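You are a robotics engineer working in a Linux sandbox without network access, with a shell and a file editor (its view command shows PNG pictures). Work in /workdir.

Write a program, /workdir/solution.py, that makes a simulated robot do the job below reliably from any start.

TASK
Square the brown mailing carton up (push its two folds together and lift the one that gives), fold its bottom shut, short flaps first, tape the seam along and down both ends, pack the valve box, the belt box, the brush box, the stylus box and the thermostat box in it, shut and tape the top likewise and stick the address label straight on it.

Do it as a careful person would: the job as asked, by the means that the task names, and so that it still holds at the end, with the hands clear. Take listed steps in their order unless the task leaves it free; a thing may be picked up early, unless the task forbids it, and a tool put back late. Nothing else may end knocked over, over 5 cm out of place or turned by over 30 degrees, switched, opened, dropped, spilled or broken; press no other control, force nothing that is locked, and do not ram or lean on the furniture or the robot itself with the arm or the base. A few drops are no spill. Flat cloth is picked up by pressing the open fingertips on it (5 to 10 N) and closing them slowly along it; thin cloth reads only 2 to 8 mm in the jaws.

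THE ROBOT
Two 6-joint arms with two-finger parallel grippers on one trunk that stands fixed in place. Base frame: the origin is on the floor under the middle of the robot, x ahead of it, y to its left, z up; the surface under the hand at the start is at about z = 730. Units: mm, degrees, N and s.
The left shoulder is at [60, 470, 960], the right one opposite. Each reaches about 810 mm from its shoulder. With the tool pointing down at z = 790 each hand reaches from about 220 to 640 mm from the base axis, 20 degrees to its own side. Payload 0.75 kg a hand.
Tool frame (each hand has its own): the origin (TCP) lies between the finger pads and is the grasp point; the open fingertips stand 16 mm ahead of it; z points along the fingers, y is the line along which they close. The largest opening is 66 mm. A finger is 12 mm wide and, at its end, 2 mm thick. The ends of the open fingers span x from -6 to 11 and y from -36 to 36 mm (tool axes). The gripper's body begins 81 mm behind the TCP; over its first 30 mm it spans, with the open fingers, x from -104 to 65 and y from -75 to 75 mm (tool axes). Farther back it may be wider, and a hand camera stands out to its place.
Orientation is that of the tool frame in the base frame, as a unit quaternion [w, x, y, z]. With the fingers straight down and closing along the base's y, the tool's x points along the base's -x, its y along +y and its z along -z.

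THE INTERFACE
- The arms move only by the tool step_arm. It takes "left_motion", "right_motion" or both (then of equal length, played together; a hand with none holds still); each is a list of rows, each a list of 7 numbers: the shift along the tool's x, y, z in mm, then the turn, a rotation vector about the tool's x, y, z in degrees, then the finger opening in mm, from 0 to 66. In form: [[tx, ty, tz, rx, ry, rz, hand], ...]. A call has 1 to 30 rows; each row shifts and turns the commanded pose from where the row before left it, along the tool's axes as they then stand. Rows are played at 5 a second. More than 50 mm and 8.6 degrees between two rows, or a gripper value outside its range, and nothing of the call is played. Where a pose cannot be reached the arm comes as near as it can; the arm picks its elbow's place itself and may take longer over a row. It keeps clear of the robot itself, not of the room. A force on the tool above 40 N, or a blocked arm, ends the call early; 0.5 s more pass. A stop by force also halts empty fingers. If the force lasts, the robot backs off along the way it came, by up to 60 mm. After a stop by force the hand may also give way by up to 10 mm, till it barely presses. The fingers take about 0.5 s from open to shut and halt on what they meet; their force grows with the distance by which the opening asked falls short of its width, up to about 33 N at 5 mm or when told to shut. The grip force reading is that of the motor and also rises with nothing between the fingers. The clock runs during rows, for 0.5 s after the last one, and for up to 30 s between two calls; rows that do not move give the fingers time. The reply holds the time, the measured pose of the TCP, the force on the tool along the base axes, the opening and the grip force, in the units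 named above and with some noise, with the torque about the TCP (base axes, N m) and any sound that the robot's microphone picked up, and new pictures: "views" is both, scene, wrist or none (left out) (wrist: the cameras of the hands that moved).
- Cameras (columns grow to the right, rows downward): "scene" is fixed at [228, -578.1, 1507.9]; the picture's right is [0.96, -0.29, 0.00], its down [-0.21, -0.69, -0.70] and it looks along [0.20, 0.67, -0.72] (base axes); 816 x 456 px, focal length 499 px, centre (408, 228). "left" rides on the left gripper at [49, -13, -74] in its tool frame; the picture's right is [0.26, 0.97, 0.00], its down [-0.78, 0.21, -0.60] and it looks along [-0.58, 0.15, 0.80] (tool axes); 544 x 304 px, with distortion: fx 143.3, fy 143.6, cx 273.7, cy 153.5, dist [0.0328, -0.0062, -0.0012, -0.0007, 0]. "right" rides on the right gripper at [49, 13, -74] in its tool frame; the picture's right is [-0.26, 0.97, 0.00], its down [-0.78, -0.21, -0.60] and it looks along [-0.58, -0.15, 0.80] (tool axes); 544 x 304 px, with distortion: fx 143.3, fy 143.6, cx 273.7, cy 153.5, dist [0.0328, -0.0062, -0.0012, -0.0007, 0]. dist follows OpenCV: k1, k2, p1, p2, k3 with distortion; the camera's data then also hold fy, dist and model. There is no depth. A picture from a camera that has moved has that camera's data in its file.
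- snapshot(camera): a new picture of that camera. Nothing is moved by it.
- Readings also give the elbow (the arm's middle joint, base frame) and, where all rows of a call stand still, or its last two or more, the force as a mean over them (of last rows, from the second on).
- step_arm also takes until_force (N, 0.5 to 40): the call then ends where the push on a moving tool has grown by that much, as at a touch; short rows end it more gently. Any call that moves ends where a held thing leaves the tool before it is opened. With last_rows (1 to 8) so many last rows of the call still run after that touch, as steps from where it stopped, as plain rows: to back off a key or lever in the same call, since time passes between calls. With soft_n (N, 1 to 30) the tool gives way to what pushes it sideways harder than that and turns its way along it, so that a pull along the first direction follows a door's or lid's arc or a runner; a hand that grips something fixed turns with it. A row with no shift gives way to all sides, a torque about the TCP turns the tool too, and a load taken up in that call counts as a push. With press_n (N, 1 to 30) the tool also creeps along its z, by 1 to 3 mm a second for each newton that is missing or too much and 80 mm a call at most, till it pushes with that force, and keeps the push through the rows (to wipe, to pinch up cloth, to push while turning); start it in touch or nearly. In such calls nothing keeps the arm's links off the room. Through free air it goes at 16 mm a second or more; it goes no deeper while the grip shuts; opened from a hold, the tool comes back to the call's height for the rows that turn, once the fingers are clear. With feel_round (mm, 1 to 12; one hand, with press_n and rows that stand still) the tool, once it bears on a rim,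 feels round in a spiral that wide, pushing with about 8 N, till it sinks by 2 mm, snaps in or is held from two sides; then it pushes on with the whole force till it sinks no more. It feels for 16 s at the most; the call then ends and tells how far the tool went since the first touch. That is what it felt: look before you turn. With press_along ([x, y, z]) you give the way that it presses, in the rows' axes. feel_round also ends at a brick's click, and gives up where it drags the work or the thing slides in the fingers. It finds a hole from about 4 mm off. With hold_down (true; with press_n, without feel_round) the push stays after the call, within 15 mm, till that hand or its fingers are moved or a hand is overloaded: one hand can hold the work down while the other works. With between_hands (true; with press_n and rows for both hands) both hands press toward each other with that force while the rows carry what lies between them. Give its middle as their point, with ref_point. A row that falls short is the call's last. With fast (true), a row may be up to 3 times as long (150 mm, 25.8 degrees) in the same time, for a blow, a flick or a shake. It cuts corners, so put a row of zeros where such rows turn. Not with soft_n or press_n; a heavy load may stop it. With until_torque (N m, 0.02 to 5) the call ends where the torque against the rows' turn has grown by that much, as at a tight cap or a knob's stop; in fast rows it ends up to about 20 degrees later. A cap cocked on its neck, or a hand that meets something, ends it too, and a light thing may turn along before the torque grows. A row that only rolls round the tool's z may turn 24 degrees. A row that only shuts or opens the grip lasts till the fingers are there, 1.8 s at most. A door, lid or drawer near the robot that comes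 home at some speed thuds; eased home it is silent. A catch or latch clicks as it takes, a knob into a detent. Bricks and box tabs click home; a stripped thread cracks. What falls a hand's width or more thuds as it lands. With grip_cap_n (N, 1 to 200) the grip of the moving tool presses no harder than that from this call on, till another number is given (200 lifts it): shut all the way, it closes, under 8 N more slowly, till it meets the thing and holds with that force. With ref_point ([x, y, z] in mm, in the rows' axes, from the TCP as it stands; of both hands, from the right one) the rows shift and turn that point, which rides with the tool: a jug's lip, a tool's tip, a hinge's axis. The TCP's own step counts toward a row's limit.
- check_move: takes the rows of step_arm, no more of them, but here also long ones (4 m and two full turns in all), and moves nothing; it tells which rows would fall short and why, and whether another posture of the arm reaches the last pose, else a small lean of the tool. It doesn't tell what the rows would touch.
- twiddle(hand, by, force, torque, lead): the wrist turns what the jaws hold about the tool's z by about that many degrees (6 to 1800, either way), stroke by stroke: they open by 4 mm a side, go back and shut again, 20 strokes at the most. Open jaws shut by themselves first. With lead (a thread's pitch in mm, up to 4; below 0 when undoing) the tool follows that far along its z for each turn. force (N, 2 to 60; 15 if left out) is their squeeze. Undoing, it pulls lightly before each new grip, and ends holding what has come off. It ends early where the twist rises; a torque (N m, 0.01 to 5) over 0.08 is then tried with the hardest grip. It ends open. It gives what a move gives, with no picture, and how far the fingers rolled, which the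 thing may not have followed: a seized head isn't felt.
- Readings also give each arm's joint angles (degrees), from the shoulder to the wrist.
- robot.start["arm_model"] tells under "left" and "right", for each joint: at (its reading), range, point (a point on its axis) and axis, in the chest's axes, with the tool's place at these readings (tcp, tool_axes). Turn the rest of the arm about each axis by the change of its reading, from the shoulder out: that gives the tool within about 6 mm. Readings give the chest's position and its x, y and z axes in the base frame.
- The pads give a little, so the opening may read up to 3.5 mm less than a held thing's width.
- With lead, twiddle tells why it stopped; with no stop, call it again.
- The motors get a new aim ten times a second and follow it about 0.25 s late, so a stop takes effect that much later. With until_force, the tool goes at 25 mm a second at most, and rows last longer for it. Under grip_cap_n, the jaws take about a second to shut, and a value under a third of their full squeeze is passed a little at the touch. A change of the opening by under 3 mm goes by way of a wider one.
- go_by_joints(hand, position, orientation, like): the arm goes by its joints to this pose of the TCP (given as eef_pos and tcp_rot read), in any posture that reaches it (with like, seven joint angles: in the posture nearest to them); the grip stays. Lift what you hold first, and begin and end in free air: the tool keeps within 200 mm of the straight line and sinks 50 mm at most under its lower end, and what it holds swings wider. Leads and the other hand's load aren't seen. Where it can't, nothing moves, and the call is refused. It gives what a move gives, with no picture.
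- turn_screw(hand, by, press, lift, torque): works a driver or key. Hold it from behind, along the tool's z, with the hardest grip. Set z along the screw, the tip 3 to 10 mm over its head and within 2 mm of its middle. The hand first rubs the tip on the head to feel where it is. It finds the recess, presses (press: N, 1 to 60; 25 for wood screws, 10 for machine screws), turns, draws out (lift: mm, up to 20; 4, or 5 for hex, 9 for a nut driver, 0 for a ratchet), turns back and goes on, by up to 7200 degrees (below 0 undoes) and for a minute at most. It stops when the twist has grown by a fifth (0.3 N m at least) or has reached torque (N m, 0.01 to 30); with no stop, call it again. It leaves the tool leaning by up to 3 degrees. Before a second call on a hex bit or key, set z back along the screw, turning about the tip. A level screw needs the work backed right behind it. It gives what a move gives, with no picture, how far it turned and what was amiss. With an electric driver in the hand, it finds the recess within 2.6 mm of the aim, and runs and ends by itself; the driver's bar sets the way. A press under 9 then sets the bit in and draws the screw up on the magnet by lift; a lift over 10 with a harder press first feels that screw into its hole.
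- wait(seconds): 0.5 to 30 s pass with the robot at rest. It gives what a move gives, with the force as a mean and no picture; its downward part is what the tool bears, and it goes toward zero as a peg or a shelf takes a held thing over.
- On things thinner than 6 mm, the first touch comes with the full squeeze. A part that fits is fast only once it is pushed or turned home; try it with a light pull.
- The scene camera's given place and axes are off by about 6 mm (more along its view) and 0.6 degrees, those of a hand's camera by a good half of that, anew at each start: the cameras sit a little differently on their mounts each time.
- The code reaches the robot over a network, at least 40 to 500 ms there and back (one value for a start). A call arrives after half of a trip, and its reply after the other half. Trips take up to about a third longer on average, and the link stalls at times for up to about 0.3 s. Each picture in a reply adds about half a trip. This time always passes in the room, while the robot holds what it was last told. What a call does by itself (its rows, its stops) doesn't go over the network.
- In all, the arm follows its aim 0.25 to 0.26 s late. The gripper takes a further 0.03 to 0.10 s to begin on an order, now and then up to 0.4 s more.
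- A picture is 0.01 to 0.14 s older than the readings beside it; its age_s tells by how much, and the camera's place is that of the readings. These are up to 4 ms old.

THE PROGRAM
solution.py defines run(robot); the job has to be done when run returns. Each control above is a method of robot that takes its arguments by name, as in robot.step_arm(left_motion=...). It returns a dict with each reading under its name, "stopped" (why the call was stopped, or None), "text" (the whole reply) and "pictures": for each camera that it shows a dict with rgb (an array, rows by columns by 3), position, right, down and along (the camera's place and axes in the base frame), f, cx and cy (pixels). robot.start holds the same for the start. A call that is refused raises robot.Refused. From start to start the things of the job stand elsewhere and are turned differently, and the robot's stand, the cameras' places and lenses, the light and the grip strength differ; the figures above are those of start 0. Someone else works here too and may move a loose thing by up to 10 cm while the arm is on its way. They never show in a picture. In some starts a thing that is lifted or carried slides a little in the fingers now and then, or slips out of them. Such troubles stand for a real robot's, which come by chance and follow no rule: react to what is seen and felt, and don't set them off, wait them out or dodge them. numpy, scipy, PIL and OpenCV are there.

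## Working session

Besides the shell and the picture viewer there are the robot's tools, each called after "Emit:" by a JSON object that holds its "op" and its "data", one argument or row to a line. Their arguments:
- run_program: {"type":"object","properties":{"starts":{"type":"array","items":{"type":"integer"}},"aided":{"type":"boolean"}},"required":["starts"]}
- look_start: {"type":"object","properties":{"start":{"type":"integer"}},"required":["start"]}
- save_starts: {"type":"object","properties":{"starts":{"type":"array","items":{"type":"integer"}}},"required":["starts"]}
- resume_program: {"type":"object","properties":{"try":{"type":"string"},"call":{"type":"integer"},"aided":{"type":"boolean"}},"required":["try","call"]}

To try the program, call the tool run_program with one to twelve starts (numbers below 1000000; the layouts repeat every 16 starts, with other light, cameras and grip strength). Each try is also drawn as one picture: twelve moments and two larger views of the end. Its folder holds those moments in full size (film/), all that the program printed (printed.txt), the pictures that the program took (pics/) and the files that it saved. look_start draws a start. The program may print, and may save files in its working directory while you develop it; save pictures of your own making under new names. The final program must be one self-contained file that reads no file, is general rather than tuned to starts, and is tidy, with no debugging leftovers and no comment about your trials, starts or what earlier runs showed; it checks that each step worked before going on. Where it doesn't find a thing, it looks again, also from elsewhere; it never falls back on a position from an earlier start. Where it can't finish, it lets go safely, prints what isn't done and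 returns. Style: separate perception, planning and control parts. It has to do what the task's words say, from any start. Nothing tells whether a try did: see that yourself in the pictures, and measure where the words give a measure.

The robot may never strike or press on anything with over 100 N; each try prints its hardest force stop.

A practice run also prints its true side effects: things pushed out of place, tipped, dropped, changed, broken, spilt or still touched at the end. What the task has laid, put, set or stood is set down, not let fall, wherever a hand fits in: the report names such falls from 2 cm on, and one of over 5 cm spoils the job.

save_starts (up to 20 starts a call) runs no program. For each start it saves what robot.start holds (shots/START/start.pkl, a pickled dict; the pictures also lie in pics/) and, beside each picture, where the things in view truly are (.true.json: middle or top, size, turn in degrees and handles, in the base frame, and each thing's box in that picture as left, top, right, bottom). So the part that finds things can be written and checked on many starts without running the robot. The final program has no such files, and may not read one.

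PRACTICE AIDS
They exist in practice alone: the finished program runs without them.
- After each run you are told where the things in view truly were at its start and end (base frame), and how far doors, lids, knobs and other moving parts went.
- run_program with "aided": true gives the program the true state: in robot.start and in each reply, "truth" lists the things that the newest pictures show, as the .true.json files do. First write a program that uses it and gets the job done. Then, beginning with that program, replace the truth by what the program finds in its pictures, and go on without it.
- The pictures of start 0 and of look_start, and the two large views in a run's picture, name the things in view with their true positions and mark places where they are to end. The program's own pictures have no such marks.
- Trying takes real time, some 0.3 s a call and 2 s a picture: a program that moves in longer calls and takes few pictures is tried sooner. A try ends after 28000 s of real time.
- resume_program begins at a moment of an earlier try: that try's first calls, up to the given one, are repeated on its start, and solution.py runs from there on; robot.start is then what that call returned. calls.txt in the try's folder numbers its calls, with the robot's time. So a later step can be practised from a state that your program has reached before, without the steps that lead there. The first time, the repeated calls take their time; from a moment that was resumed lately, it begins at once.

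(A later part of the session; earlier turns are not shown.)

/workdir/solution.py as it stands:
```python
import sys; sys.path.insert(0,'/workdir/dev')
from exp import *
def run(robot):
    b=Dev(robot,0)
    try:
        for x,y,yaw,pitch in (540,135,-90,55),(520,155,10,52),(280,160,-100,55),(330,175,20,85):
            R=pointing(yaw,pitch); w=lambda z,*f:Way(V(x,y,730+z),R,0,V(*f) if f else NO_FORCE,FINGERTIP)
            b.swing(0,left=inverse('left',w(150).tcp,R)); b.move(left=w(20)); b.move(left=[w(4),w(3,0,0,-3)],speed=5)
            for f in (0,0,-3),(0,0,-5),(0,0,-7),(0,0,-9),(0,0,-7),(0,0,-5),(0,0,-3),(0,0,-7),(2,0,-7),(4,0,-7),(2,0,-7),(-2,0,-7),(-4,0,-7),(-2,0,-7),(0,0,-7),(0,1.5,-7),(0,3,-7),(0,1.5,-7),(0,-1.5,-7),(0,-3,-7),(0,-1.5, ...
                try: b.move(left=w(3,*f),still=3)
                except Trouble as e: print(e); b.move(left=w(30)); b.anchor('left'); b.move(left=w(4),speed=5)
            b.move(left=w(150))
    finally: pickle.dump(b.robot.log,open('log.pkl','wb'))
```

```bash
cd /workdir; cat src/e_job.py; cat dev/full.py dev/exp.py
```

```text
# ======================================================================================
# The job: each step looks, acts and checks; one that fails is begun again from a new look
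# ======================================================================================

# Joint angles (left, right) from which the hand cameras see the whole table, spread so that they show the joints' offsets.
SURVEY = [((-9, 11, 129, 89, -40, -38), (53, -3, 123, 52, 31, 21)), ((-7, 15, 105, -28, 72, -33), (61, 16, 99, -17, 64, -82)),
          ((-69, 8, 108, 20, 47, -105), (40, 38, 59, 9, 109, 12)), ((-65, 2, 128, 62, 40, 90), (45, -1, 111, -11, 95, 73)),
          ((-58, 18, 99, 16, 106, 66), (19, 2, 135, -84, -27, 46)), ((-40, 29, 77, -17, 68, 136), (3, 12, 107, 20, 68, 58)),
          ((-25, 0, 100, 0, 80, 0), (5, 0, 100, 0, 80, 0))]
VIEWPOINTS = [(0, 320, 57), (20, 280, 68), (-15, 360, 50)]      # aside, distance, pitch
END_ON = [(35, 270, 45), (25, 300, 52), (40, 240, 45)]
RAISED = dict(left=0, right=0, near=0, far=0)


class Displaced(Trouble):
    """A thing is no longer where it was seen."""


class Job:
    def __init__(self, robot):
        self.body = Body(robot)
        self.eyes = Eyes(self.body)
        self.room = Room({})
        self.moves = Moves(self.body, self.room)
        self.carton, self.form, self.views = None, {}, []

    # ---- looking ----

    def survey(self):
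        body, views = self.body, []
        for hand in SIDE:
            body.anchor(hand)
        for shift in np.zeros(6), vec(6, -6, 0, 0, 8, 15):
            for left, right in SURVEY:
                body.swing(0, left=left + shift, right=right + shift)
                body.wait(0.5)
                views += self.eyes.shoot('left', 'right')
            body.swing(**PARK)
            views += self.eyes.shoot('scene')
            things = self.eyes.calibrate(views)
            if things:
                break
        else:
            raise Trouble('not all things of the job are to be seen')
        for hand in SIDE:
            body.arms[hand].offset = self.eyes.rigs[hand][:6].copy()
            body.anchor(hand)
        self.room.things, self.carton = things, things[FLAT]

    def expect(self, place=None, **angles):
        """Notes where the carton should be now, and which of its angles should have changed."""
        self.carton, self.form = place or self.carton, {**self.form, **angles}
        shape = carton_shape(self.form)
        self.room.carton = (self.carton, shape.low, shape.high)

    def see_carton(self, place=None, viewpoints=VIEWPOINTS, hands=tuple(HANDS), **angles):
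        """Finds the carton, from ever new viewpoints, and gives the angles that it is seen to have."""
        self.expect(place, **angles)
        height = self.room.carton[2][2]
        for k, viewpoint in enumerate(viewpoints):
            self.moves.gaze(*viewpoint, **{hand: self.carton.point(60 * HANDS[hand], 0, 0.6 * height) for hand in hands})
            self.views = self.eyes.shoot(*HANDS)
            seen = self.eyes.carton([view for view in self.views if view.camera in hands], self.form, self.carton, 60 + 50 * k, 20 + 12 * k)
            if seen:
                self.expect(seen[0], **{k: v for k, v in seen[1].items() if k == 'skew'})
                return seen[1]
        raise Trouble('the carton is not to be seen as it should be')

    def see(self, hand, shape, reach=120, turn=45):
        """Finds a thing anew with one hand's camera."""
        guess = self.room.things[shape]
        for viewpoint in VIEWPOINTS:
            self.moves.gaze(*viewpoint, **{hand: guess.origin})
            place = self.eyes.find(self.eyes.shoot(hand), shape, guess, reach, turn)
            if place:
                self.room.things[shape] = place
                return place
        raise Trouble('it is not to be seen')

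    def last_look(self, shape, place, *cameras):
        """Just before a first touch: the thing's place as seen from close by, if it still is about where it was."""
        seen = self.eyes.confirm(self.eyes.shoot(*cameras), shape, place)
        if seen is None:
            raise Displaced('it has been moved')
        return seen

    @property
    def rim(self):
        return self.carton.shifted(0, 0, self.form['rim'])

    @property
    def upright(self):
        return self.form['rim'] == FOOT_RIM

    # ---- the steps ----

    def square(self):
        def check():
            self.last_look(FLAT, self.carton, 'left', 'right')

        self.see_carton()
        spot = self.room.choose(SQUARING)
        for _ in range(3):
            if self.room.shortfall(SQUARING, self.carton, spot) < 11:
                break
            self.moves.slide_flat(self.carton, spot, check)
            self.see_carton(spot)
        if self.room.shortfall(SQUARING, self.carton, spot) > 18:
            raise Trouble('the flat carton does not come to a free place')
        self.moves.square_up(self.carton, check)
        self.see_carton(self.carton.shifted(-110, 0, 0), skew=0)

    def stand(self):
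        goal = self.room.choose(PACKING)
        self.moves.stand_on_head(self.carton, goal)
        self.see_carton(goal, rim=HEAD_RIM, skew=0, **RAISED)

    def bring(self, station):
        """Moves the standing carton to where the next work can be done. A tube with no flap folded is limp and is spared that."""
        goal, limp = self.room.choose(station), not self.upright and self.form['left'] == 0
        for slack in 10, 15, 25:
            if self.room.shortfall(station, self.carton, goal) < slack + 15 * limp:
                return
            self.moves.carry(self.carton, goal, self.upright)
            self.see_carton(goal, skew=0)
        raise Trouble('the carton does not come to its place')

    def flare(self):
        self.bring(PACKING)
        angle = 95 if self.upright else 62
        self.moves.flare_long_flaps(self.rim, angle)
        self.see_carton(near=-0.55 * angle, far=-0.55 * angle)

    def fold_short(self):
        self.bring(PACKING)
        self.moves.fold_short_flaps(self.rim, self.upright)
        self.see_carton(left=90, right=90)

    def fold_long(self):
        self.bring(PACKING)
        self.moves.fold_long_flaps(self.rim, self.upright)
        self.see_carton(near=51, far=51)

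    def tape(self):
        self.bring(TAPING)
        self.moves.hold_shut(self.rim)
        self.moves.mark('held')
        self.expect(near=90, far=90)
        self.moves.gaze(*VIEWPOINTS[0], right=self.carton.point(60, 0, 0.6 * self.form['rim']))
        self.eyes.carton(self.eyes.shoot('right'), self.form, self.carton, 20, 10)
        gun = self.see('right', GUN)
        self.moves.take_gun(gun, lambda: self.last_look(GUN, gun, 'right'))
        whole = self.moves.tape(self.rim)
        print('tape whole', whole)
        self.moves.park('left')
        self.moves.put_gun_back()
        self.see_carton(viewpoints=END_ON)
        print('taped', self.eyes.taped(self.views, self.rim))

    def turn_over(self):
        goal = self.room.choose(PACKING)
        self.moves.turn_over(self.carton, goal)
        self.see_carton(goal, rim=FOOT_RIM, skew=0, **RAISED)

    def pack(self, name):
        shape, size = BOX_SHAPES[name], BOXES[name]
        self.bring(PACKING)
        box = self.see('left', shape)
        width = self.moves.pick(name, box, size, lambda place: self.last_look(shape, place, 'left'))
        if not -4.5 < width - size[1] < 2:
            raise Trouble('the box is not in the fingers')
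        del self.room.things[shape]
        self.moves.stow(name, size, self.carton)

    def label(self):
        def spot():
            self.see_carton(hands=['left'])
            return self.rim.shifted(0, -41, 1.5)

        self.bring(PACKING)
        label = self.see('right', LABEL)
        self.moves.take_label(label, lambda: self.eyes.confirm(self.eyes.shoot('right'), LABEL, label))
        self.moves.lay_label(self.rim.shifted(0, -41, 1.5), spot)
        self.see_carton()
        self.moves.rub_label(self.rim.shifted(0, -41, 1.5))
        self.see_carton()

    def steps(self):
        def shutting(side):
            return [(f'fold the short {side} flaps', self.fold_short), (f'fold the long {side} flaps', self.fold_long),
                    (f'tape the {side}', self.tape)]

        return [('find the things', self.survey), ('square the carton up', self.square), ('stand it on its top flaps', self.stand),
                ('spread the long bottom flaps', self.flare), *shutting('bottom'),
                ('turn the carton over', self.turn_over), ('spread the long top flaps', self.flare),
                *((f'pack the {name} box', lambda name=name: self.pack(name)) for name in BOXES),
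                ('look', self.see_carton), *shutting('top'), ('stick the label on', self.label), ('clear the hands', self.moves.park)]

    # ---- running the steps ----

    def attempt(self, name, step, tries=3):
        for left in range(tries, 0, -1):
            try:
                return step()
            except (Trouble, self.body.robot.Refused) as trouble:
                print(f'Trouble with "{name}": {trouble}')
                self.moves.withdraw()
                if left == 1 or not isinstance(trouble, Displaced):
                    raise
"""Runs the job with logging, overlays and checkpoints."""
import sys; sys.path.insert(0,'/workdir/dev')
from data import *
import exp, io, time
SH={'FLAT':FLAT,'TABLE':TABLE,'BOARD':BOARD,'LABEL':LABEL,'GUN':GUN,**BOX_SHAPES}; SN={id(v):k for k,v in SH.items()}
fmt=lambda p:'none' if p is None else f'({p.origin[0]:.0f},{p.origin[1]:.0f},{p.yaw:.1f})'
class P(pickle.Pickler):
    def persistent_id(s,o): return SN.get(id(o)) or ('robot' if isinstance(o,Tap) else None)
class U(pickle.Unpickler):
    def persistent_load(s,k): return SH.get(k) or s.tap
    def find_class(s,m,n): return getattr(exp,n) if m=='exp' else super().find_class(m,n)
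TAP=[None]
def angles():
    d={t['name'][21:].replace(' flap','').replace(' bottom','B').replace(' top','T').replace(' wall','W').replace('left','l').replace('right','r').replace('front','f').replace('back','b'):round(t['now']) for t in TAP[0].now if 'now' in t}
    return ' '.join(f'{k}={d[k]}' for k in sorted(d,key=lambda k:k[::-1]))
def true_of(shape):
    T=TAP[0].truth; n=SN.get(id(shape))
    try:
        if n=='FLAT': return flat_truth(T)
        if n: t=T[{'LABEL':'address label','GUN':'red tape gun'}.get(n,n+' box')]; return Place(t['centre'],t['yaw'])
        t=T['brown mailing carton']; c=V(*t['centre'])
        if c[2]>750: c+=heading(t['yaw']+90)*(81.5 if c[2]>830 else -81.5)
        return Place(c,t['yaw'])
    except KeyError: return None
def true_carton(T):
    n='brown mailing carton'; g=lambda k:T.get(n+' '+k,{}).get('now',np.nan); t=T[n]; c=V(*t['centre']); lw=g('left wall')
    if c[2]<750: return Place(V(*(c+80*cos_sin(lw)[0]*heading(t['yaw']))[:2],730),t['yaw']),dict(skew=90-lw)
    head=c[2]>830; s=1 if head else -1; c=c+81.5*heading(t['yaw']+s*lw); k='bottom' if head else 'top'
    return Place(V(*c[:2],730),t['yaw']),dict(skew=s*(90-lw),left=g(f'left {k} flap'),right=g(f'right {k} flap'),near=g(f"{'front' if head else 'back'} {k} flap"),far=g(f"{'back' if head else 'front'} {k} flap"))
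def overlay(views,things):
    ims=[cv2.resize(draw(v,things),(544,304),interpolation=cv2.INTER_AREA) for v in views]; cv2.imwrite(f'o{TAP[0].n:03d}.jpg',np.hstack(ims))
_match=Eyes.match
def match(views,shape,guess,*a):
    r=_match(views,shape,guess,*a)
    if len(views)<6:
        if id(shape) in SN: print(f'  {TAP[0].n} see {SN[id(shape)]} {fmt(r[0])} {r[1]:.2f} {r[2]} guess {fmt(guess)} true {fmt(true_of(shape))}')
        overlay(views,{shape:r[0]})
    return r
Eyes.match=staticmethod(match)
_carton=Eyes.carton
def carton(s,views,form,guess,*a):
    r=_carton(s,views,form,guess,*a)
    if form:
        try: p,tf=true_carton(TAP[0].truth); t=f'true {fmt(p)} '+' '.join(f'{v:.0f}' for v in tf.values())
        except Exception: t=''
        if r: sh=carton_shape(r[1]); overlay(views,{sh:r[0]}); print(f'  {TAP[0].n} carton {fmt(r[0])}',*[round(r[1][k]) for k in SPREADS if k in form],'%.2f %d'%agreement(views,sh,r[0]),'guess',fmt(guess),t)
        else: print(f'  {TAP[0].n} carton NOT FOUND',t)
    return r
Eyes.carton=carton
_shoot=Eyes.shoot
def shoot(s,*c):
    vs=_shoot(s,*c)
    for v in vs: v.raw=v.rgb.astype(np.uint8)
    return vs
Eyes.shoot=shoot
PICS=set()
def mark(s,name):
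    b=s.body; o=[]
    if name in PICS: r=b.robot.snapshot(camera='scene'); cv2.imwrite(f'v{b.robot.n:03d}_scene{name}.png',r['pictures']['scene']['rgb'][...,::-1]); o=[angles()]
    if len(name)<15:
        for h in SIDE: a=b.aim(h); w=b.where(h,a.at); o+=[h[0],'dp',(w.p-a.p).round(),'F',b.force(h).round(),b.width(h)]
    print(' ',b.robot.n,'--',name,*o)
Moves.mark=mark
def runner(state=None,until=None,pics=(),extra=None):
    def run(robot):
        tap=TAP[0]=Tap(robot); PICS.update(pics); out=sys.stdout; sys.stdout=open('dev.txt','w',buffering=1); first=0
        if state:
            u=U(open(glob.glob(f'/workdir/runs/{state[0]}*/ck_{state[1]}.pkl')[0],'rb')); u.tap=tap; job,tap.n,first=u.load()
        else: job=Job(tap)
        try:
            for k,(name,step) in enumerate(extra(job) if extra else job.steps()[:until]):
                if k<first and not extra: continue
                print(f'STEP {k} {name} call {tap.n} t={job.body.reply["clock"]:.0f}')
                r=job.body.reply; job.body.reply={k:v for k,v in r.items() if k!='pictures'}; P(open(f'ck_{k}.pkl','wb')).dump((job,tap.n,k))
                job.attempt(name,step)
            print('DONE',tap.n,job.body.reply['clock']); print('DONE',file=out)
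        except Exception as e:
            print('FAILED',repr(e),[f'{f.name}:{f.lineno}' for f in traceback.extract_tb(e.__traceback__)[1:]]); print('FAILED',name,repr(e),file=out)
        finally: pickle.dump(tap.log,open('log.pkl','wb')); sys.stdout=out
    return run
"""Development harness: loads the parts in src/ and adds logging, checkpoints and truth printing."""
import glob, pickle, copy, os, traceback
for _f in sorted(glob.glob('/workdir/src/*.py')): exec(compile(open(_f).read(),_f,'exec'))
np.set_printoptions(precision=1, suppress=True, linewidth=200)
V=vec
CAL={0:{'left':V(1.1,.3,-.8,-2.6,1.9,-.2, 0,-.2,0,-.1,-1.1,2.2),'right':V(.4,.7,-.7,-.6,.4,-1.1, 0,.4,0,.7,.6,-1.4)},
     3:{'left':V(2.2,-.2,-.2,-5.1,1.2,-1.5, .2,.2,0,-3.5,2.3,1.2),'right':V(-1,.1,-.2,2.8,1.5,-.2, .2,0,0,-.6,.2,-2.4)}}
class Tap:
    """Counts and logs the calls."""
    def __init__(s,robot,n=0): s.robot=robot; s.n=n; s.start=robot.start; s.Refused=robot.Refused; s.log=[dict(robot.start,n=n)]; s.truth={}; s.see(robot.start)
    def see(s,r):
        s.now=r.get('truth',[])
        for t in s.now: s.truth[t['name']]=t
    def __getattr__(s,k):
        f=getattr(s.robot,k)
        def g(**kw):
            r=f(**kw); s.n+=1; s.log.append(dict(r,n=s.n,call=k,kw=kw)); s.see(r); return r
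        return g
class Dev(Body):
    def __init__(s,robot,cal=None,state=None):
        Body.__init__(s,Tap(robot))
        if state:
            d=pickle.load(open(glob.glob(f'/workdir/runs/{state[0]}*/ck_{state[1]}.pkl')[0],'rb'))
            s.arms,s.robot.n,s.reply,s.mem=d['arms'],d['n'],d['reply'],d['mem']
        else:
            s.mem={}
            for h in SIDE:
                if cal is not None: s.arms[h].offset=CAL[cal][h][:6]
                s.anchor(h)
    def ck(s,name):
        pickle.dump(dict(arms=s.arms,n=s.robot.n,reply={k:v for k,v in s.reply.items() if k!='pictures'},mem=s.mem),open(f'ck_{name}.pkl','wb')); print('checkpoint',name,'call',s.robot.n)
    def pic(s,c,name=''):
        r=s.robot.snapshot(camera=c); cv2.imwrite(f'v{s.robot.n:03d}_{c}{name}.png',r['pictures'][c]['rgb'][...,::-1]); return r
    def show(s,*hands,tag=''):
        o=[]
        for h in hands:
            a=s.aim(h); w=s.where(h,a.at); o+=[h[0],'p',w.p,'dp',w.p-a.p,'dR',rotvec(w.R@a.R.T).round(),'F',s.force(h).round(),'w',s.width(h)]
        print(s.robot.n,tag,*o)
    def thing(s,name):
        for k,t in s.robot.truth.items():
            if k.endswith(name): return t
    def angles(s):
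        d={t['name'][21:].replace(' flap','').replace(' bottom','B').replace(' top','T').replace(' wall','W'):round(t['now'],1) for t in s.robot.now if 'now' in t}
        c=[t for t in s.robot.now if t['name'].endswith('carton')]
        print('    ',' '.join(f'{k}={d[k]:g}' for k in sorted(d,key=lambda k:k[::-1])))
def experiment(cal=None,state=None):
    def deco(f):
        def run(robot):
            b=Dev(robot,cal,state)
            try: f(b)
            except Trouble as e: print('TROUBLE',e); print(''.join(traceback.format_tb(e.__traceback__)[1:2])); b.pic('scene')
            finally: pickle.dump(b.robot.log,open('log.pkl','wb'))
        return run
    return deco
HAND=np.array([(x,y,z) for x in(-15,15) for y in(-75,0,75) for z in(-81,-111)]+[(x,y,z) for x in(-104,-60) for y in(-21,21) for z in(-92,-128)]+[(65,y,z) for y in(-25,25) for z in(-66,-111)]+[(x,y,z) for x,y in((40,0),(-40,0),(0,40),(0,-40)) for z in(-140,-200,-235)],float)
def boxdist(P,lo,hi):
    d=np.maximum(lo-P,P-hi); return np.where(d.max(1)>0,np.linalg.norm(np.maximum(d,0),axis=1),d.max(1)).min()
class Dry(Dev):
    """Kinematics only: prints the joint angles and clearances of each move."""
    feeder=V(559,-280,0); quiet=False
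    def __init__(s,state=None):
        if state: d=pickle.load(open(glob.glob(f'/workdir/runs/{state[0]}*/ck_{state[1]}.pkl')[0],'rb')); s.arms,s.mem,s.reply=d['arms'],d['mem'],d['reply']
        else:
            s.arms={h:Arm(h) for h in SIDE}; s.mem={}
            for h,a in s.arms.items(): a.q=PARK[h]; a.aim=Way(*forward(h,a.q))
        s.robot=s; s.n=0; s.t=0; s.sounds=[]
    def play(s,steps,still=0,**o):
        n=max(map(len,steps.values())); s.t+=n/5+.7; pts={}
        for h,a in s.arms.items():
            Q=[q for q,_ in steps.get(h,[(a.q,0)])]; Q+=Q[-1:]*(n-len(Q)); pts[h]=np.array([p+HAND@R.T for p,R in (forward(h,q) for q in Q)])
        gap=min(np.linalg.norm(l[:,None]-r[None],axis=2).min() for l,r in zip(pts['left'],pts['right']))
        fr=[f for f in traceback.extract_stack() if f.filename.endswith(('d_job.py','solution.py')) and f.name not in('both','enter','approach','park')][-1]
        for h,st in steps.items():
            a=s.arms[h]; Q=np.array([a.q]+[q for q,_ in st]); a.q,a.aim=st[-1]; P=pts[h].reshape(-1,3)
            c=dict(table=P[:,2].min()-730,slab=boxdist(P,V(-400,-700,0),V(170,700,833)),feeder=boxdist(P,s.feeder+V(-60,-62,0),s.feeder+V(85,62,805)),hands=gap)
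            w=[f'{k}={v:.0f}' for k,v in c.items() if v<(20 if k!='hands' else 33)]
            if Q[:,2].min()<50: w+=[f'q3={Q[:,2].min():.0f}']
            if np.abs(Q[:,4]).min()<12 and traceback.extract_stack()[-2].name!='swing': w+=['q5~0']
            if np.abs(Q[:,[3,5]]).max()>165: w+=['limit']
            if np.abs(np.diff(Q,axis=0)).max()>14: w+=[f'step={np.abs(np.diff(Q,axis=0)).max():.0f}']
            if w or not s.quiet: print(fr.name[:12],fr.lineno,h[0],len(st),a.q.round(),*w)
    def joints(s,h): return s.arms[h].q
    def wait(s,seconds): s.t+=seconds
    def pic(s,*a): pass
    def ck(s,*a): pass
    def show(s,*a,**k): pass
    def angles(s): pass
    def thing(s,n): pass
_experiment=experiment
def experiment(cal=None,state=None):
    def deco(f):
        if f.__module__=='__main__': f(Dry(state))
        return _experiment(cal,state)(f)
    return deco
def gunpose(b,C,G):
    t=b.thing('gun'); d=G.T@(V(*t['handles'][0])-V(*t['centre'])); c=G.T@(V(*t['centre'])-C)
    L=np.degrees(np.arctan2(-d[0],d[2]))-10.6; co,s=cos_sin(L)
    heard=[l for r in b.robot.log[getattr(b,'_h',0):] for l in r.get('text','').split('\n') if l.startswith('heard')]
    b._h=len(b.robot.log); print('     gun roller',V(c[0]+141*s-48*co,c[1]-1.5*d[1],c[2]-141*co-48*s),'lean',round(L,1),heard)
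Dev.gunpose=gunpose; Dry.gunpose=lambda *a:None
def true_place(b,z,guess):
    if isinstance(b,Dry): return Place(V(*guess[:2],z),guess[2])
    b.pic('scene'); t=b.thing('carton'); c=V(*t['centre']); c+=heading(t['yaw']+90)*(81.5 if c[2]>830 else -81.5); print('   carton',c[:2],t['yaw'],end=''); b.angles()
    return Place(V(*c[:2],z),t['yaw'])
def job(b):
    j=Moves(b); j.__dict__.update(b.mem)
    def mark(name): print('--',name); b.pic('scene',name); b.angles(); b.show('left','right')
    j.mark=mark; return j
def save(j,name):
    j.body.mem={k:v for k,v in j.__dict__.items() if k not in('body','eyes','mark')}; j.body.ck(name)
at=lambda p,z:Place(V(p[0],p[1],z),p[2])
Dry.quiet=True
Dry.snapshot=lambda *a,**k:None
```

```bash
cd /workdir; cat src/c1_vision.py src/c2_eyes.py
```

```text
# ======================================================================================
# Perception, part 1: solid models of the things are fitted to their outlines in the pictures
# ======================================================================================

TABLE_Z = 730.0
TABLE_CHROMA = vec(-0.275, -0.09)
# Colours in the plane of (log red / green, log blue / green): hue, its leeway, least and greatest saturation.
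PAINTS = {'table': (-162, 32, 0.13, 0.45), 'card': (-62, 30, 0.14, 0.52), 'red': (-5, 24, 0.4, 9), 'blue': (135, 30, 0.3, 9),
          'green': (-150, 28, 0.4, 9), 'yellow': (-85, 11, 0.4, 9), 'orange': (-58, 15, 0.55, 9)}
FINGER = np.array([(x, y, z) for z, xs, ys in ((17, (-6, 11), (0, 3)), (-30, (-12, 18), (0, 18)), (-45, (-12, 26), (0, 25)),
                                               (-78, (-20, 26), (0, 22))) for x in xs for y in ys], float)
RIG_SPREAD = {'left': [4] * 6 + [0.35] * 3 + [3] * 3, 'right': [4] * 6 + [0.35] * 3 + [3] * 3, 'scene': [0.6] * 3 + [7] * 3}


def sample(image, pixels):
    """The image's values at an array of pixel places; zero outside it."""
    flat = pixels.reshape(-1, 2).astype(np.float32)
    padded = np.resize(flat, (-(-len(flat) // 1024), 1024, 2))
    values = cv2.remap(image, padded, None, cv2.INTER_LINEAR)
    return values.reshape(-1, *image.shape[2:])[:len(flat)].reshape(*pixels.shape[:-1], *image.shape[2:])


class View:
    """One picture and its camera. A `rig` corrects the joint readings and the camera's mount."""

    def __init__(self, camera, picture, reply):
        self.camera, self.cast, self.table = camera, np.zeros(2), None
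        self.rgb = cv2.GaussianBlur(picture['rgb'].astype(np.float32), (0, 0), 0.7)
        self.focal, self.centre = vec(picture['f'], picture.get('fy', picture['f'])), vec(picture['cx'], picture['cy'])
        self.lens = picture.get('dist', np.zeros(5))
        self.mount = vec(*picture['position']), np.array([picture['right'], picture['down'], picture['along']]).T
        if camera in SIDE:
            self.q, self.opening = read_joints(reply, camera), reply[camera + '_grip_width']
            tcp, R = forward(camera, self.q)
            self.mount = (self.mount[0] - tcp) @ R, R.T @ self.mount[1]
        self.adjust(np.zeros(12))

    def adjust(self, rig):
        """Sets the camera's pose, and masks the hand's own fingers."""
        self.pose, self.maps, self.clear = self.pose_with(rig), {}, np.ones(self.rgb.shape[:2], np.float32)
        if self.camera in SIDE:
            tcp, tool = forward(self.camera, self.q + rig[:6])
            for side in (1, -1):
                finger = tcp + ((FINGER + self.opening / 2 * Y) * (1, side, 1)) @ tool.T
                cv2.fillConvexPoly(self.clear, cv2.convexHull(self.project(finger).astype(np.int32)), 0)
            self.clear = cv2.erode(self.clear, np.ones((9, 9), np.uint8))

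    def pose_with(self, rig):
        p, R = self.mount[0] + rig[-3:], rot(rig[-6:-3]) @ self.mount[1]
        if self.camera in SIDE:
            tcp, tool = forward(self.camera, self.q + rig[:6])
            return tcp + tool @ p, tool @ R
        return p, R

    def project(self, points, pose=None):
        p, R = pose or self.pose
        local = (points - p) @ R
        flat = local[..., :2] / np.maximum(local[..., 2:], 1e-3)
        x, y = np.moveaxis(np.clip(flat, -3, 3), -1, 0)
        k1, k2, p1, p2 = self.lens[:4]
        r2 = np.minimum(x * x + y * y, 6)
        scale = 1 + k1 * r2 + k2 * r2 * r2 + 2 * p1 * y + 2 * p2 * x
        return np.stack([x * scale + p2 * r2, y * scale + p1 * r2], -1) * self.focal + self.centre

    def over_table(self, points):
        """Whether the green table lies behind these points; the wooden floor has the carton's own colour."""
        if self.table is None:
            return np.ones(len(points), bool)
        eye = self.pose[0]
        u, v, _ = self.table.local(eye + (points - eye) * (eye[2] - TABLE_Z) / np.maximum(eye[2] - points[:, 2:], 1)).T
        return (u > 8) & (u < 440) & (v < -8) & (v > -1160)

    def rays(self, pixels):
        """The directions in which these pixels look."""
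        flat = bent = (pixels - self.centre) / self.focal
        for _ in range(4):
            r2 = np.minimum((flat ** 2).sum(-1, keepdims=True), 6)
            flat = bent / (1 + self.lens[0] * r2 + self.lens[1] * r2 * r2)
        return np.insert(flat, 2, 1, axis=-1) @ self.pose[1].T

    def chroma(self):
        level = np.log(self.rgb + 6)
        return level[..., [0, 2]] - level[..., [1]] - self.cast

    def paint(self, names):
        """A map that is 1 where the picture has one of these colours, -1 where it has another and 0 where it can't tell."""
        if names not in self.maps:
            a, b = np.moveaxis(self.chroma(), 2, 0)
            depth, margins = np.hypot(a, b), []
            for name in names.split():
                if name == 'white':
                    margins.append(np.minimum(0.14 - depth, (self.rgb[..., 1] - 95) / 400))
                else:
                    hue, leeway, least, most = PAINTS[name]
                    aside = depth * np.radians(leeway - np.abs(wrap(bearing((a, b)) - hue)))
                    margins.append(np.minimum.reduce([depth - least, most - depth, aside]))
            self.maps[names] = (np.clip(np.max(margins, 0) / 0.05, -1, 1) * self.clear).astype(np.float32)
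        return self.maps[names]


def colour_cast(views):
    """By how much one camera's pictures show the green table off its own colour."""
    chroma, centre = np.concatenate([view.chroma()[::3, ::3].reshape(-1, 2) for view in views]), TABLE_CHROMA
    for radius in (0.15, 0.1, 0.07, 0.07):
        centre = np.median(chroma[np.linalg.norm(chroma - centre, axis=1) < radius], axis=0)
    return centre - TABLE_CHROMA


def block(us, vs, zs):
    return np.array([(u, v, z) for u in us for v in vs for z in zs], float)


def wedge(vs, *ends):
    """A plate whose height changes along u; each end is (u, lower z, upper z)."""
    return np.vstack([block([u], vs, zs) for u, *zs in ends])


def drum(u, v, radius, zs):
    return np.array([vec(u, v, z) + radius * heading(angle) for angle in range(0, 360, 15) for z in zs])


class Shape:
    """A thing as convex solids of one colour."""

    def __init__(self, paint, solids, step=8.0):
        self.paint, self.step = paint, step
        self.solids = [ConvexHull(s) for s in solids]
        self.low, self.high = np.vstack(solids).min(0), np.vstack(solids).max(0)

    def hides(self, eye, points):
        """Whether the rays from the eye through these points meet the thing."""
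        met = np.zeros(len(points), bool)
        for hull in self.solids:
            slope, height = (points - eye) @ hull.equations[:, :3].T, hull.equations @ np.append(eye, 1)
            reach = -height / np.where(np.abs(slope) < 1e-9, 1e-9, slope)
            met |= np.where(slope < 0, reach, 0).max(1) < np.where(slope >= 0, reach, np.inf).min(1)
        return met

    def outline(self, eye, step):
        """Points on the outline as seen from the eye, with the outward direction and the edge's own."""
        rows = []
        for hull in self.solids:
            facing = hull.equations @ np.append(eye, 1) > 0
            for face, corner in zip(*np.nonzero(facing[:, None] & ~facing[hull.neighbors])):
                a, b = hull.points[np.delete(hull.simplices[face], corner)]
                out = unit(cross(b - a, a - eye))
                out *= np.sign(out @ (a - hull.points.mean(0)))
                count = round(np.linalg.norm(b - a) / step)
                rows += [(a + (b - a) * (i + 0.5) / count, out, unit(b - a)) for i in range(count)]
        rows = np.array(rows).reshape(-1, 3, 3)
        return rows[~self.hides(eye, rows[:, 0] + 0.3 * rows[:, 1]) & ~self.hides(eye, rows[:, 0] + 4 * rows[:, 1])]


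def search(views, shape, guess, reach, turn, step):
    """The place, on a grid about the guess, at which the shape's outline has its colour inside and not outside."""
    span = np.arange(-np.ceil(reach / step), np.ceil(reach / step) + 1) * step
    shifts = np.stack(np.meshgrid(span, span, [0.0]), -1).reshape(-1, 1, 3)
    radius = max(np.linalg.norm(hull.points[:, :2], axis=1).max() for hull in shape.solids)
    best = (-np.inf, guess)
    for yaw in guess.yaw + np.linspace(-turn, turn, 2 * int(np.ceil(np.radians(turn) * radius / step / 1.5)) + 1):
        place, score = Place(guess.origin, yaw), np.zeros(len(shifts))
        for view in views:
            rows = shape.outline(place.local(view.pose[0]), max(2.5 * step, shape.step)) @ place.R.T
            if len(rows):
                inside, outside = (sample(view.paint(shape.paint), view.project(place.origin + rows[:, 0] + way * rows[:, 1] + shifts))
                                   for way in (-step, step))
                score += (np.minimum(inside, -outside) + 0.25 * (inside - outside)).sum(1)
        best = max(best, (score.max(), Place(place.origin + shifts[score.argmax(), 0], yaw)), key=lambda b: b[0])
    return best[1]


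def edges(view, shape, place, window):
    """For the outline's points in view: the point, the pixel of the edge found near it, the normal, and whether one was."""
    rows = shape.outline(place.local(view.pose[0]), shape.step)
    points, out, along = np.moveaxis(rows @ place.R.T, 1, 0)
    pixels = view.project(place.origin + points)
    seen = sample(view.clear, pixels) > 0.99
    if not seen.any():
        return np.zeros((0, 3)), np.zeros((0, 2)), np.zeros((0, 2)), seen[seen]
    points, out, along, pixels = place.origin + points[seen], out[seen], along[seen], pixels[seen]
    normals = (view.project(points + along) - pixels) @ np.array([[0, 1], [-1, 0]])
    normals /= np.linalg.norm(normals, axis=1, keepdims=True) + 1e-9
    normals *= np.sign(((view.project(points + out) - pixels) * normals).sum(1, keepdims=True))
    steps = np.arange(-window - 3, window + 3.1, 0.5)
    line = pixels[:, None] + steps[:, None] * normals[:, None]
    colour, paint = sample(view.rgb, line), sample(view.paint(shape.paint), line)
    slope = np.linalg.norm(colour[:, 2:] - colour[:, :-2], axis=2)[:, 4:-4]
    fits = np.minimum(paint[:, :-10], -paint[:, 10:])
    peak = (slope[:, 1:-1] >= slope[:, :-2]) & (slope[:, 1:-1] > slope[:, 2:])
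    merit = peak * np.sqrt(slope[:, 1:-1]) * fits[:, 1:-1] / (1 + (steps[6:-6] / window) ** 2)
    row, k = np.arange(len(pixels)), merit.argmax(1) + 1
    before, top, after = slope[row, k - 1], slope[row, k], slope[row, k + 1]
    offset = steps[5:-5][k] + np.clip(0.25 * (before - after) / (before - 2 * top + after - 1e-6), -0.5, 0.5)
    return rows[seen, 0], pixels + offset[:, None] * normals, normals, (merit.max(1) > 0) & (fits[row, k] > 0.2)


def fit(views, things, windows, rigs=None):
    """Moves the places in `things`, a dict of shape: place, onto the pictures' edges; and the cameras' rigs too if given."""
    shapes, cameras = list(things), list(rigs or ())
    ends = np.cumsum([3 * len(shapes)] + [len(rigs[camera]) for camera in cameras])
    spread = np.concatenate([[60, 60, 20] * len(shapes)] + [RIG_SPREAD[camera] for camera in cameras])
    for window in windows:
        normal, pull = np.diag(spread ** -2.0), np.zeros(len(spread))
        pull[ends[0]:] = -np.concatenate([[]] + [rigs[camera] for camera in cameras]) / spread[ends[0]:] ** 2
        for view in views:
            nudged = [view.pose_with(rigs[view.camera] + 0.01 * e) for e in np.eye(len(rigs[view.camera]))] if rigs else []
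            for k, shape in enumerate(shapes):
                place = things[shape]
                local, pixels, normals, found = edges(view, shape, place, window)
                if not found.any():
                    continue
                arms, pixels, normals = local[found] @ place.R.T, pixels[found], normals[found]

                def miss(shift=0.0, pose=None):
                    return ((view.project(place.origin + arms + shift, pose) - pixels) * normals).sum(1)

                now, slopes = miss(), np.zeros((len(arms), len(spread)))
                for j, shift in enumerate((X, Y, np.radians(np.cross(Z, arms)))):
                    slopes[:, 3 * k + j] = (miss(0.01 * shift) - now) / 0.01
                for j, pose in enumerate(nudged):
                    slopes[:, ends[cameras.index(view.camera)] + j] = (miss(pose=pose) - now) / 0.01
                weight = 0.2 / (1 + (4 * now / max(window, 3)) ** 2)
                normal += slopes.T @ (weight[:, None] * slopes)
                pull -= slopes.T @ (weight * now)
        step = np.linalg.solve(normal, pull)
        for k, shape in enumerate(shapes):
            things[shape] = Place(things[shape].origin + (*step[3 * k:3 * k + 2], 0), things[shape].yaw + step[3 * k + 2])
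        for camera, start, end in zip(cameras, ends, ends[1:]):
            rigs[camera] += step[start:end]
        for view in views if rigs else ():
            view.pose = view.pose_with(rigs[view.camera])
    return np.sqrt(np.diag(np.linalg.inv(normal)))


def agreement(views, shape, place, window=2):
    """The share of the outline in view that lies on an edge of the right colour, and how many points do."""
    hits = total = 0
    for view in views:
        local, _, _, found = edges(view, shape, place, window)
        hits += found.sum()
        total += (found | view.over_table(place.origin + local @ place.R.T)).sum()
    return hits / max(total, 1), hits


def moulded(views, paint, make, place, form, spreads):
    """Fits a jointed thing's silhouette to the area that has its colour. `make(**form)` gives its solids, and `spreads` says
    how far each of the form's angles may be from the expected one. Gives the place and the form that fit best."""
    evidence = []
    for view in views:
        colour = view.paint(paint)[::2, ::2]
        pixels = 2 * np.indices(colour.shape)[::-1].reshape(2, -1).T
        telling = view.over_table(view.pose[0] + 100 * view.rays(pixels)).reshape(colour.shape)
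        evidence.append(np.where(telling, colour, np.minimum(colour, 0)))

    def unpack(x):
        return Place(place.origin + (*x[:2], 0), place.yaw + x[2]), {**form, **{k: form[k] + d for k, d in zip(spreads, x[3:])}}

    def score(x):
        at, angles = unpack(x)
        solids = [at.origin + (solid[:, None] + solid).reshape(-1, 3) / 2 @ at.R.T for solid in make(**angles)]
        total = -12 * np.abs(x[3:] / list(spreads.values())).sum()
        for view, colour in zip(views, evidence):
            mask = np.zeros(colour.shape, np.uint8)
            for solid in solids:
                cv2.fillConvexPoly(mask, cv2.convexHull((8 * view.project(solid)).astype(np.int32)), 1, shift=4)
            total += colour[cv2.erode(mask, np.ones((2, 2), np.uint8)) > 0].sum()
        return total

    x = np.zeros(3 + len(spreads))
    best, axes = score(x), np.diag([12, 12, 6, *(spread / 3 for spread in spreads.values())])
    for scale, leaps in (1, (1, -1, 2, -2, 3, -3)), (0.5, (1, -1)), (0.5, (1, -1, 3, -3, 5, -5)), (0.25, (1, -1)), (0.12, (1, -1)):
        for axis in [*axes, axes[2] + 6 * np.eye(len(x))[3], *axes[:4]]:
            tried = [x + scale * leap * axis for leap in leaps]
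            best, x = max([(best, x)] + [(score(t), t) for t in tried], key=lambda option: option[0])
    return unpack(x)
# ======================================================================================
# Perception, part 2: the things of the job. Their frames lie on the table unless told otherwise
# ======================================================================================

BOXES = {'valve': (104, 38, 38), 'belt': (84, 55, 24), 'brush': (66, 42, 28), 'stylus': (50, 36, 22), 'thermostat': (46, 46, 32)}
BOX_PAINTS = {'valve': 'red', 'belt': 'blue', 'brush': 'green', 'stylus': 'yellow', 'thermostat': 'orange'}
BOX_SHAPES = {name: Shape(BOX_PAINTS[name] + ' white', [block((-0.5, 0.5), (-0.5, 0.5), (0, 1)) * size], step=5)
              for name, size in BOXES.items()}

TABLE = Shape('table', [block((0, 700), (-1170, 0), (-0.2, 0))], step=16)
BOARD = Shape('card', [block((-100, 100), (-150, 150), (0, 9))])
LABEL = Shape('white', [block((-57, 57), (-38, 38), (0, 0.3))], step=6)
GUN = Shape('red orange', [drum(38, 11, 52, (4, 54)), block((-155, -25), (-28.5, -6.5), (14, 44))], step=6)
FLAT = Shape('card', [wedge((-50, 50), (-189.5, 0, 7), (190.5, 7, 12.5)), block((-186, 27), (-131, 131), (0, 3)),
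                      wedge((-128, 128), (-187, 4.5, 7.5), (-33, 9.5, 12.5)), block((-27, 187), (-131.5, 131.5), (9.5, 12.5)),
                      wedge((-128, 128), (33, 1, 4), (187, 6, 9))])

# The erected carton: u runs along its length from its left end to its right one. The rims are the long flaps' hinges.
HEAD_RIM, FOOT_RIM = 182.0, 103.0
CARTON_PAINT = 'card orange'
SPREADS = {'skew': 20, 'near': 90, 'far': 90}


def lying(skew):
    """The opened carton on its front wall, with the end walls leaning to the right by this angle."""
    c, s = cos_sin(skew)
    return [np.vstack([block((shift - 112, shift + 112), (-130, 130), [z]) for shift, z in ((-80 * s, 0), (80 * s, 3 + 163 * c))])]


def standing(rim, skew, left, right, near, far):
    """The carton on its top flaps or on its bottom. The upper flaps are at 0 degrees when upright and at 90 when shut."""
    c, s = cos_sin(skew)
    along, across = 113 * X, 83 * vec(s, c, 0)
    solids = [np.array([a * along + b * across + z * Z for a in (-1, 1) for b in (-1, 1) for z in (0, rim)])]
    for angle, middle, hinge in (left, -along, across), (right, along, across), (near, -across, along), (far, across, along):
        inward = unit(cross(Z, hinge)) * -np.sign(cross(Z, hinge) @ middle)
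        c, s = cos_sin(angle)
        solids.append(np.array([middle + rim * Z + a * hinge + b * (c * Z + s * inward) + t * (c * inward - s * Z)
                                for a in (-0.97, 0.97) for b in (0, 79) for t in (0, 3)]))
    return solids


def carton_solids(**form):
    return standing(**form) if 'rim' in form else lying(**form)


def carton_shape(form):
    """The carton's shape for its form: no entry when flat, only the skew when opened, and all angles when it stands."""
    return Shape(CARTON_PAINT, carton_solids(**form)) if form else FLAT


class Eyes:
    """Takes pictures, calibrates the arms and cameras on them, and finds things in them."""

    def __init__(self, body):
        self.body, self.table = body, None
        self.rigs = {camera: np.zeros(len(spread)) for camera, spread in RIG_SPREAD.items()}
        self.casts = {camera: np.zeros(2) for camera in RIG_SPREAD}

    def shoot(self, *cameras):
        views = [View(camera, self.body.robot.snapshot(camera=camera)['pictures'][camera], self.body.reply) for camera in cameras]
        return self.correct(views)

    def correct(self, views):
        for view in views:
            view.cast, view.table = self.casts[view.camera], self.table
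            view.adjust(self.rigs[view.camera])
        return views

    @staticmethod
    def match(views, shape, guess, reach=110, turn=35):
        """The best place for the shape near the guess, the share of its outline that fits there, and how many points do."""
        size = max(np.linalg.norm(hull.points[:, :2], axis=1).max() for hull in shape.solids)
        step, results = np.clip(size / 7, 7, 15), []
        for widely in False, True:
            start = search(views, shape, guess, reach, turn, step) if widely else guess
            things = {shape: search(views, shape, start, step, min(turn, np.degrees(3 * step / size)), step / 3)}
            fit(views, things, (6, 4, 3, 2))
            results.append((things[shape], *agreement(views, shape, things[shape])))
            if results[-1][1] > 0.75 and results[-1][2] > 25:
                break
        return max(results, key=lambda result: result[1] * result[2])

    def find(self, views, shape, guess, reach=110, turn=35, share=0.5):
        place, fitting, count = self.match(views, shape, guess, reach, turn)
        return place if fitting >= share and count >= 14 else None

    def carton(self, views, form, guess, reach, turn):
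        """The carton's place and angles, given those to be expected; None if the pictures don't show it so."""
        place = self.match(views, carton_shape(form), guess, reach, turn)[0]
        if form:
            place, form = moulded(views, CARTON_PAINT, carton_solids, place, form, {k: SPREADS[k] for k in SPREADS if k in form})
        shape = carton_shape(form)
        things = {shape: place}
        fit(views, things, (3, 2))
        fitting, count = agreement(views, shape, things[shape])
        return (things[shape], form) if fitting >= 0.55 and count >= 40 else None

    def confirm(self, views, shape, place):
        """The place refined on these pictures, or None if they show that the thing is not about there."""
        seen, fitting, count = self.match(views, shape, place, 12, 6)
        return seen if fitting >= 0.3 and seen.gap(place, shape.high[0]) < 14 else None

    @staticmethod
    def taped(views, rim):
        """The share of the seam, and of 35 mm down each end, that is seen to have the tape's deeper colour."""
        path = np.array([s for s in range(-148, 149, 4) if abs(abs(s) - 113.5) > 7], float)
        on_top = np.abs(path) < 113.5
        points = rim.origin + np.stack([path.clip(-113.5, 113.5), 0 * path, np.minimum(115 - np.abs(path), 1.5)], 1) @ rim.R.T
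        normals = np.where(on_top[:, None], Z, np.sign(path)[:, None] * rim.R[:, 0])
        seen, taped = np.zeros((2, len(path)), bool)
        for view in views:
            pixels, sight = view.project(points + np.multiply.outer([-50, 0, 50], rim.R[:, 1])[:, None]), view.pose[0] - points
            clear = (sample(view.clear, pixels[1]) > 0.99) & ((sight * normals).sum(1) > 0.2 * np.linalg.norm(sight, axis=1))
            near, middle, far = np.linalg.norm(sample(view.chroma().astype(np.float32), pixels), axis=2)
            seen |= clear
            taped |= clear & (middle > np.maximum(near, far) + 0.1)
        return taped.sum() / max(seen.sum(), 1)

    def calibrate(self, views):
        """Works out the joint offsets and camera mounts together with the places of all things. None if one is missing."""
        self.casts = {camera: colour_cast([view for view in views if view.camera == camera]) for camera in self.rigs}
        self.correct(views)
        left, right = ([view for view in views if view.camera == hand] for hand in SIDE)
        things = {FLAT: search(views, FLAT, Place((400, -40, TABLE_Z), -92), 160, 45, 22),
                  TABLE: search(views, TABLE, Place((240, 567, TABLE_Z), 0), 130, 0, 20)}
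        fit(views, things, (20, 16, 12, 8, 6, 4), self.rigs)
        self.correct(views)
        table = things[TABLE]
        things[LABEL] = self.find(right, LABEL, table.shifted(340, -840, 75), 130, 45, 0.4)
        things[GUN] = self.find(right, GUN, table.shifted(220, -990, 0), 140, 60, 0.4)
        for shape in BOX_SHAPES.values():
            things[shape] = self.find(left, shape, table.shifted(210, -200, 9), 190, 90, 0.4)
        if None in things.values():
            return None
        middle = np.mean([things[shape].point(0, 0, -9) for shape in BOX_SHAPES.values()], axis=0)
        things[BOARD] = self.match(views, BOARD, Place(middle, things[BOX_SHAPES['valve']].yaw + 90), 25, 10)[0]
        fit(views, things, (5, 3, 2, 2), self.rigs)
        self.table = things[TABLE]
        self.correct(views)
        return things if min(agreement(side, FLAT, things[FLAT])[0] for side in (left, right)) > 0.5 else None
```

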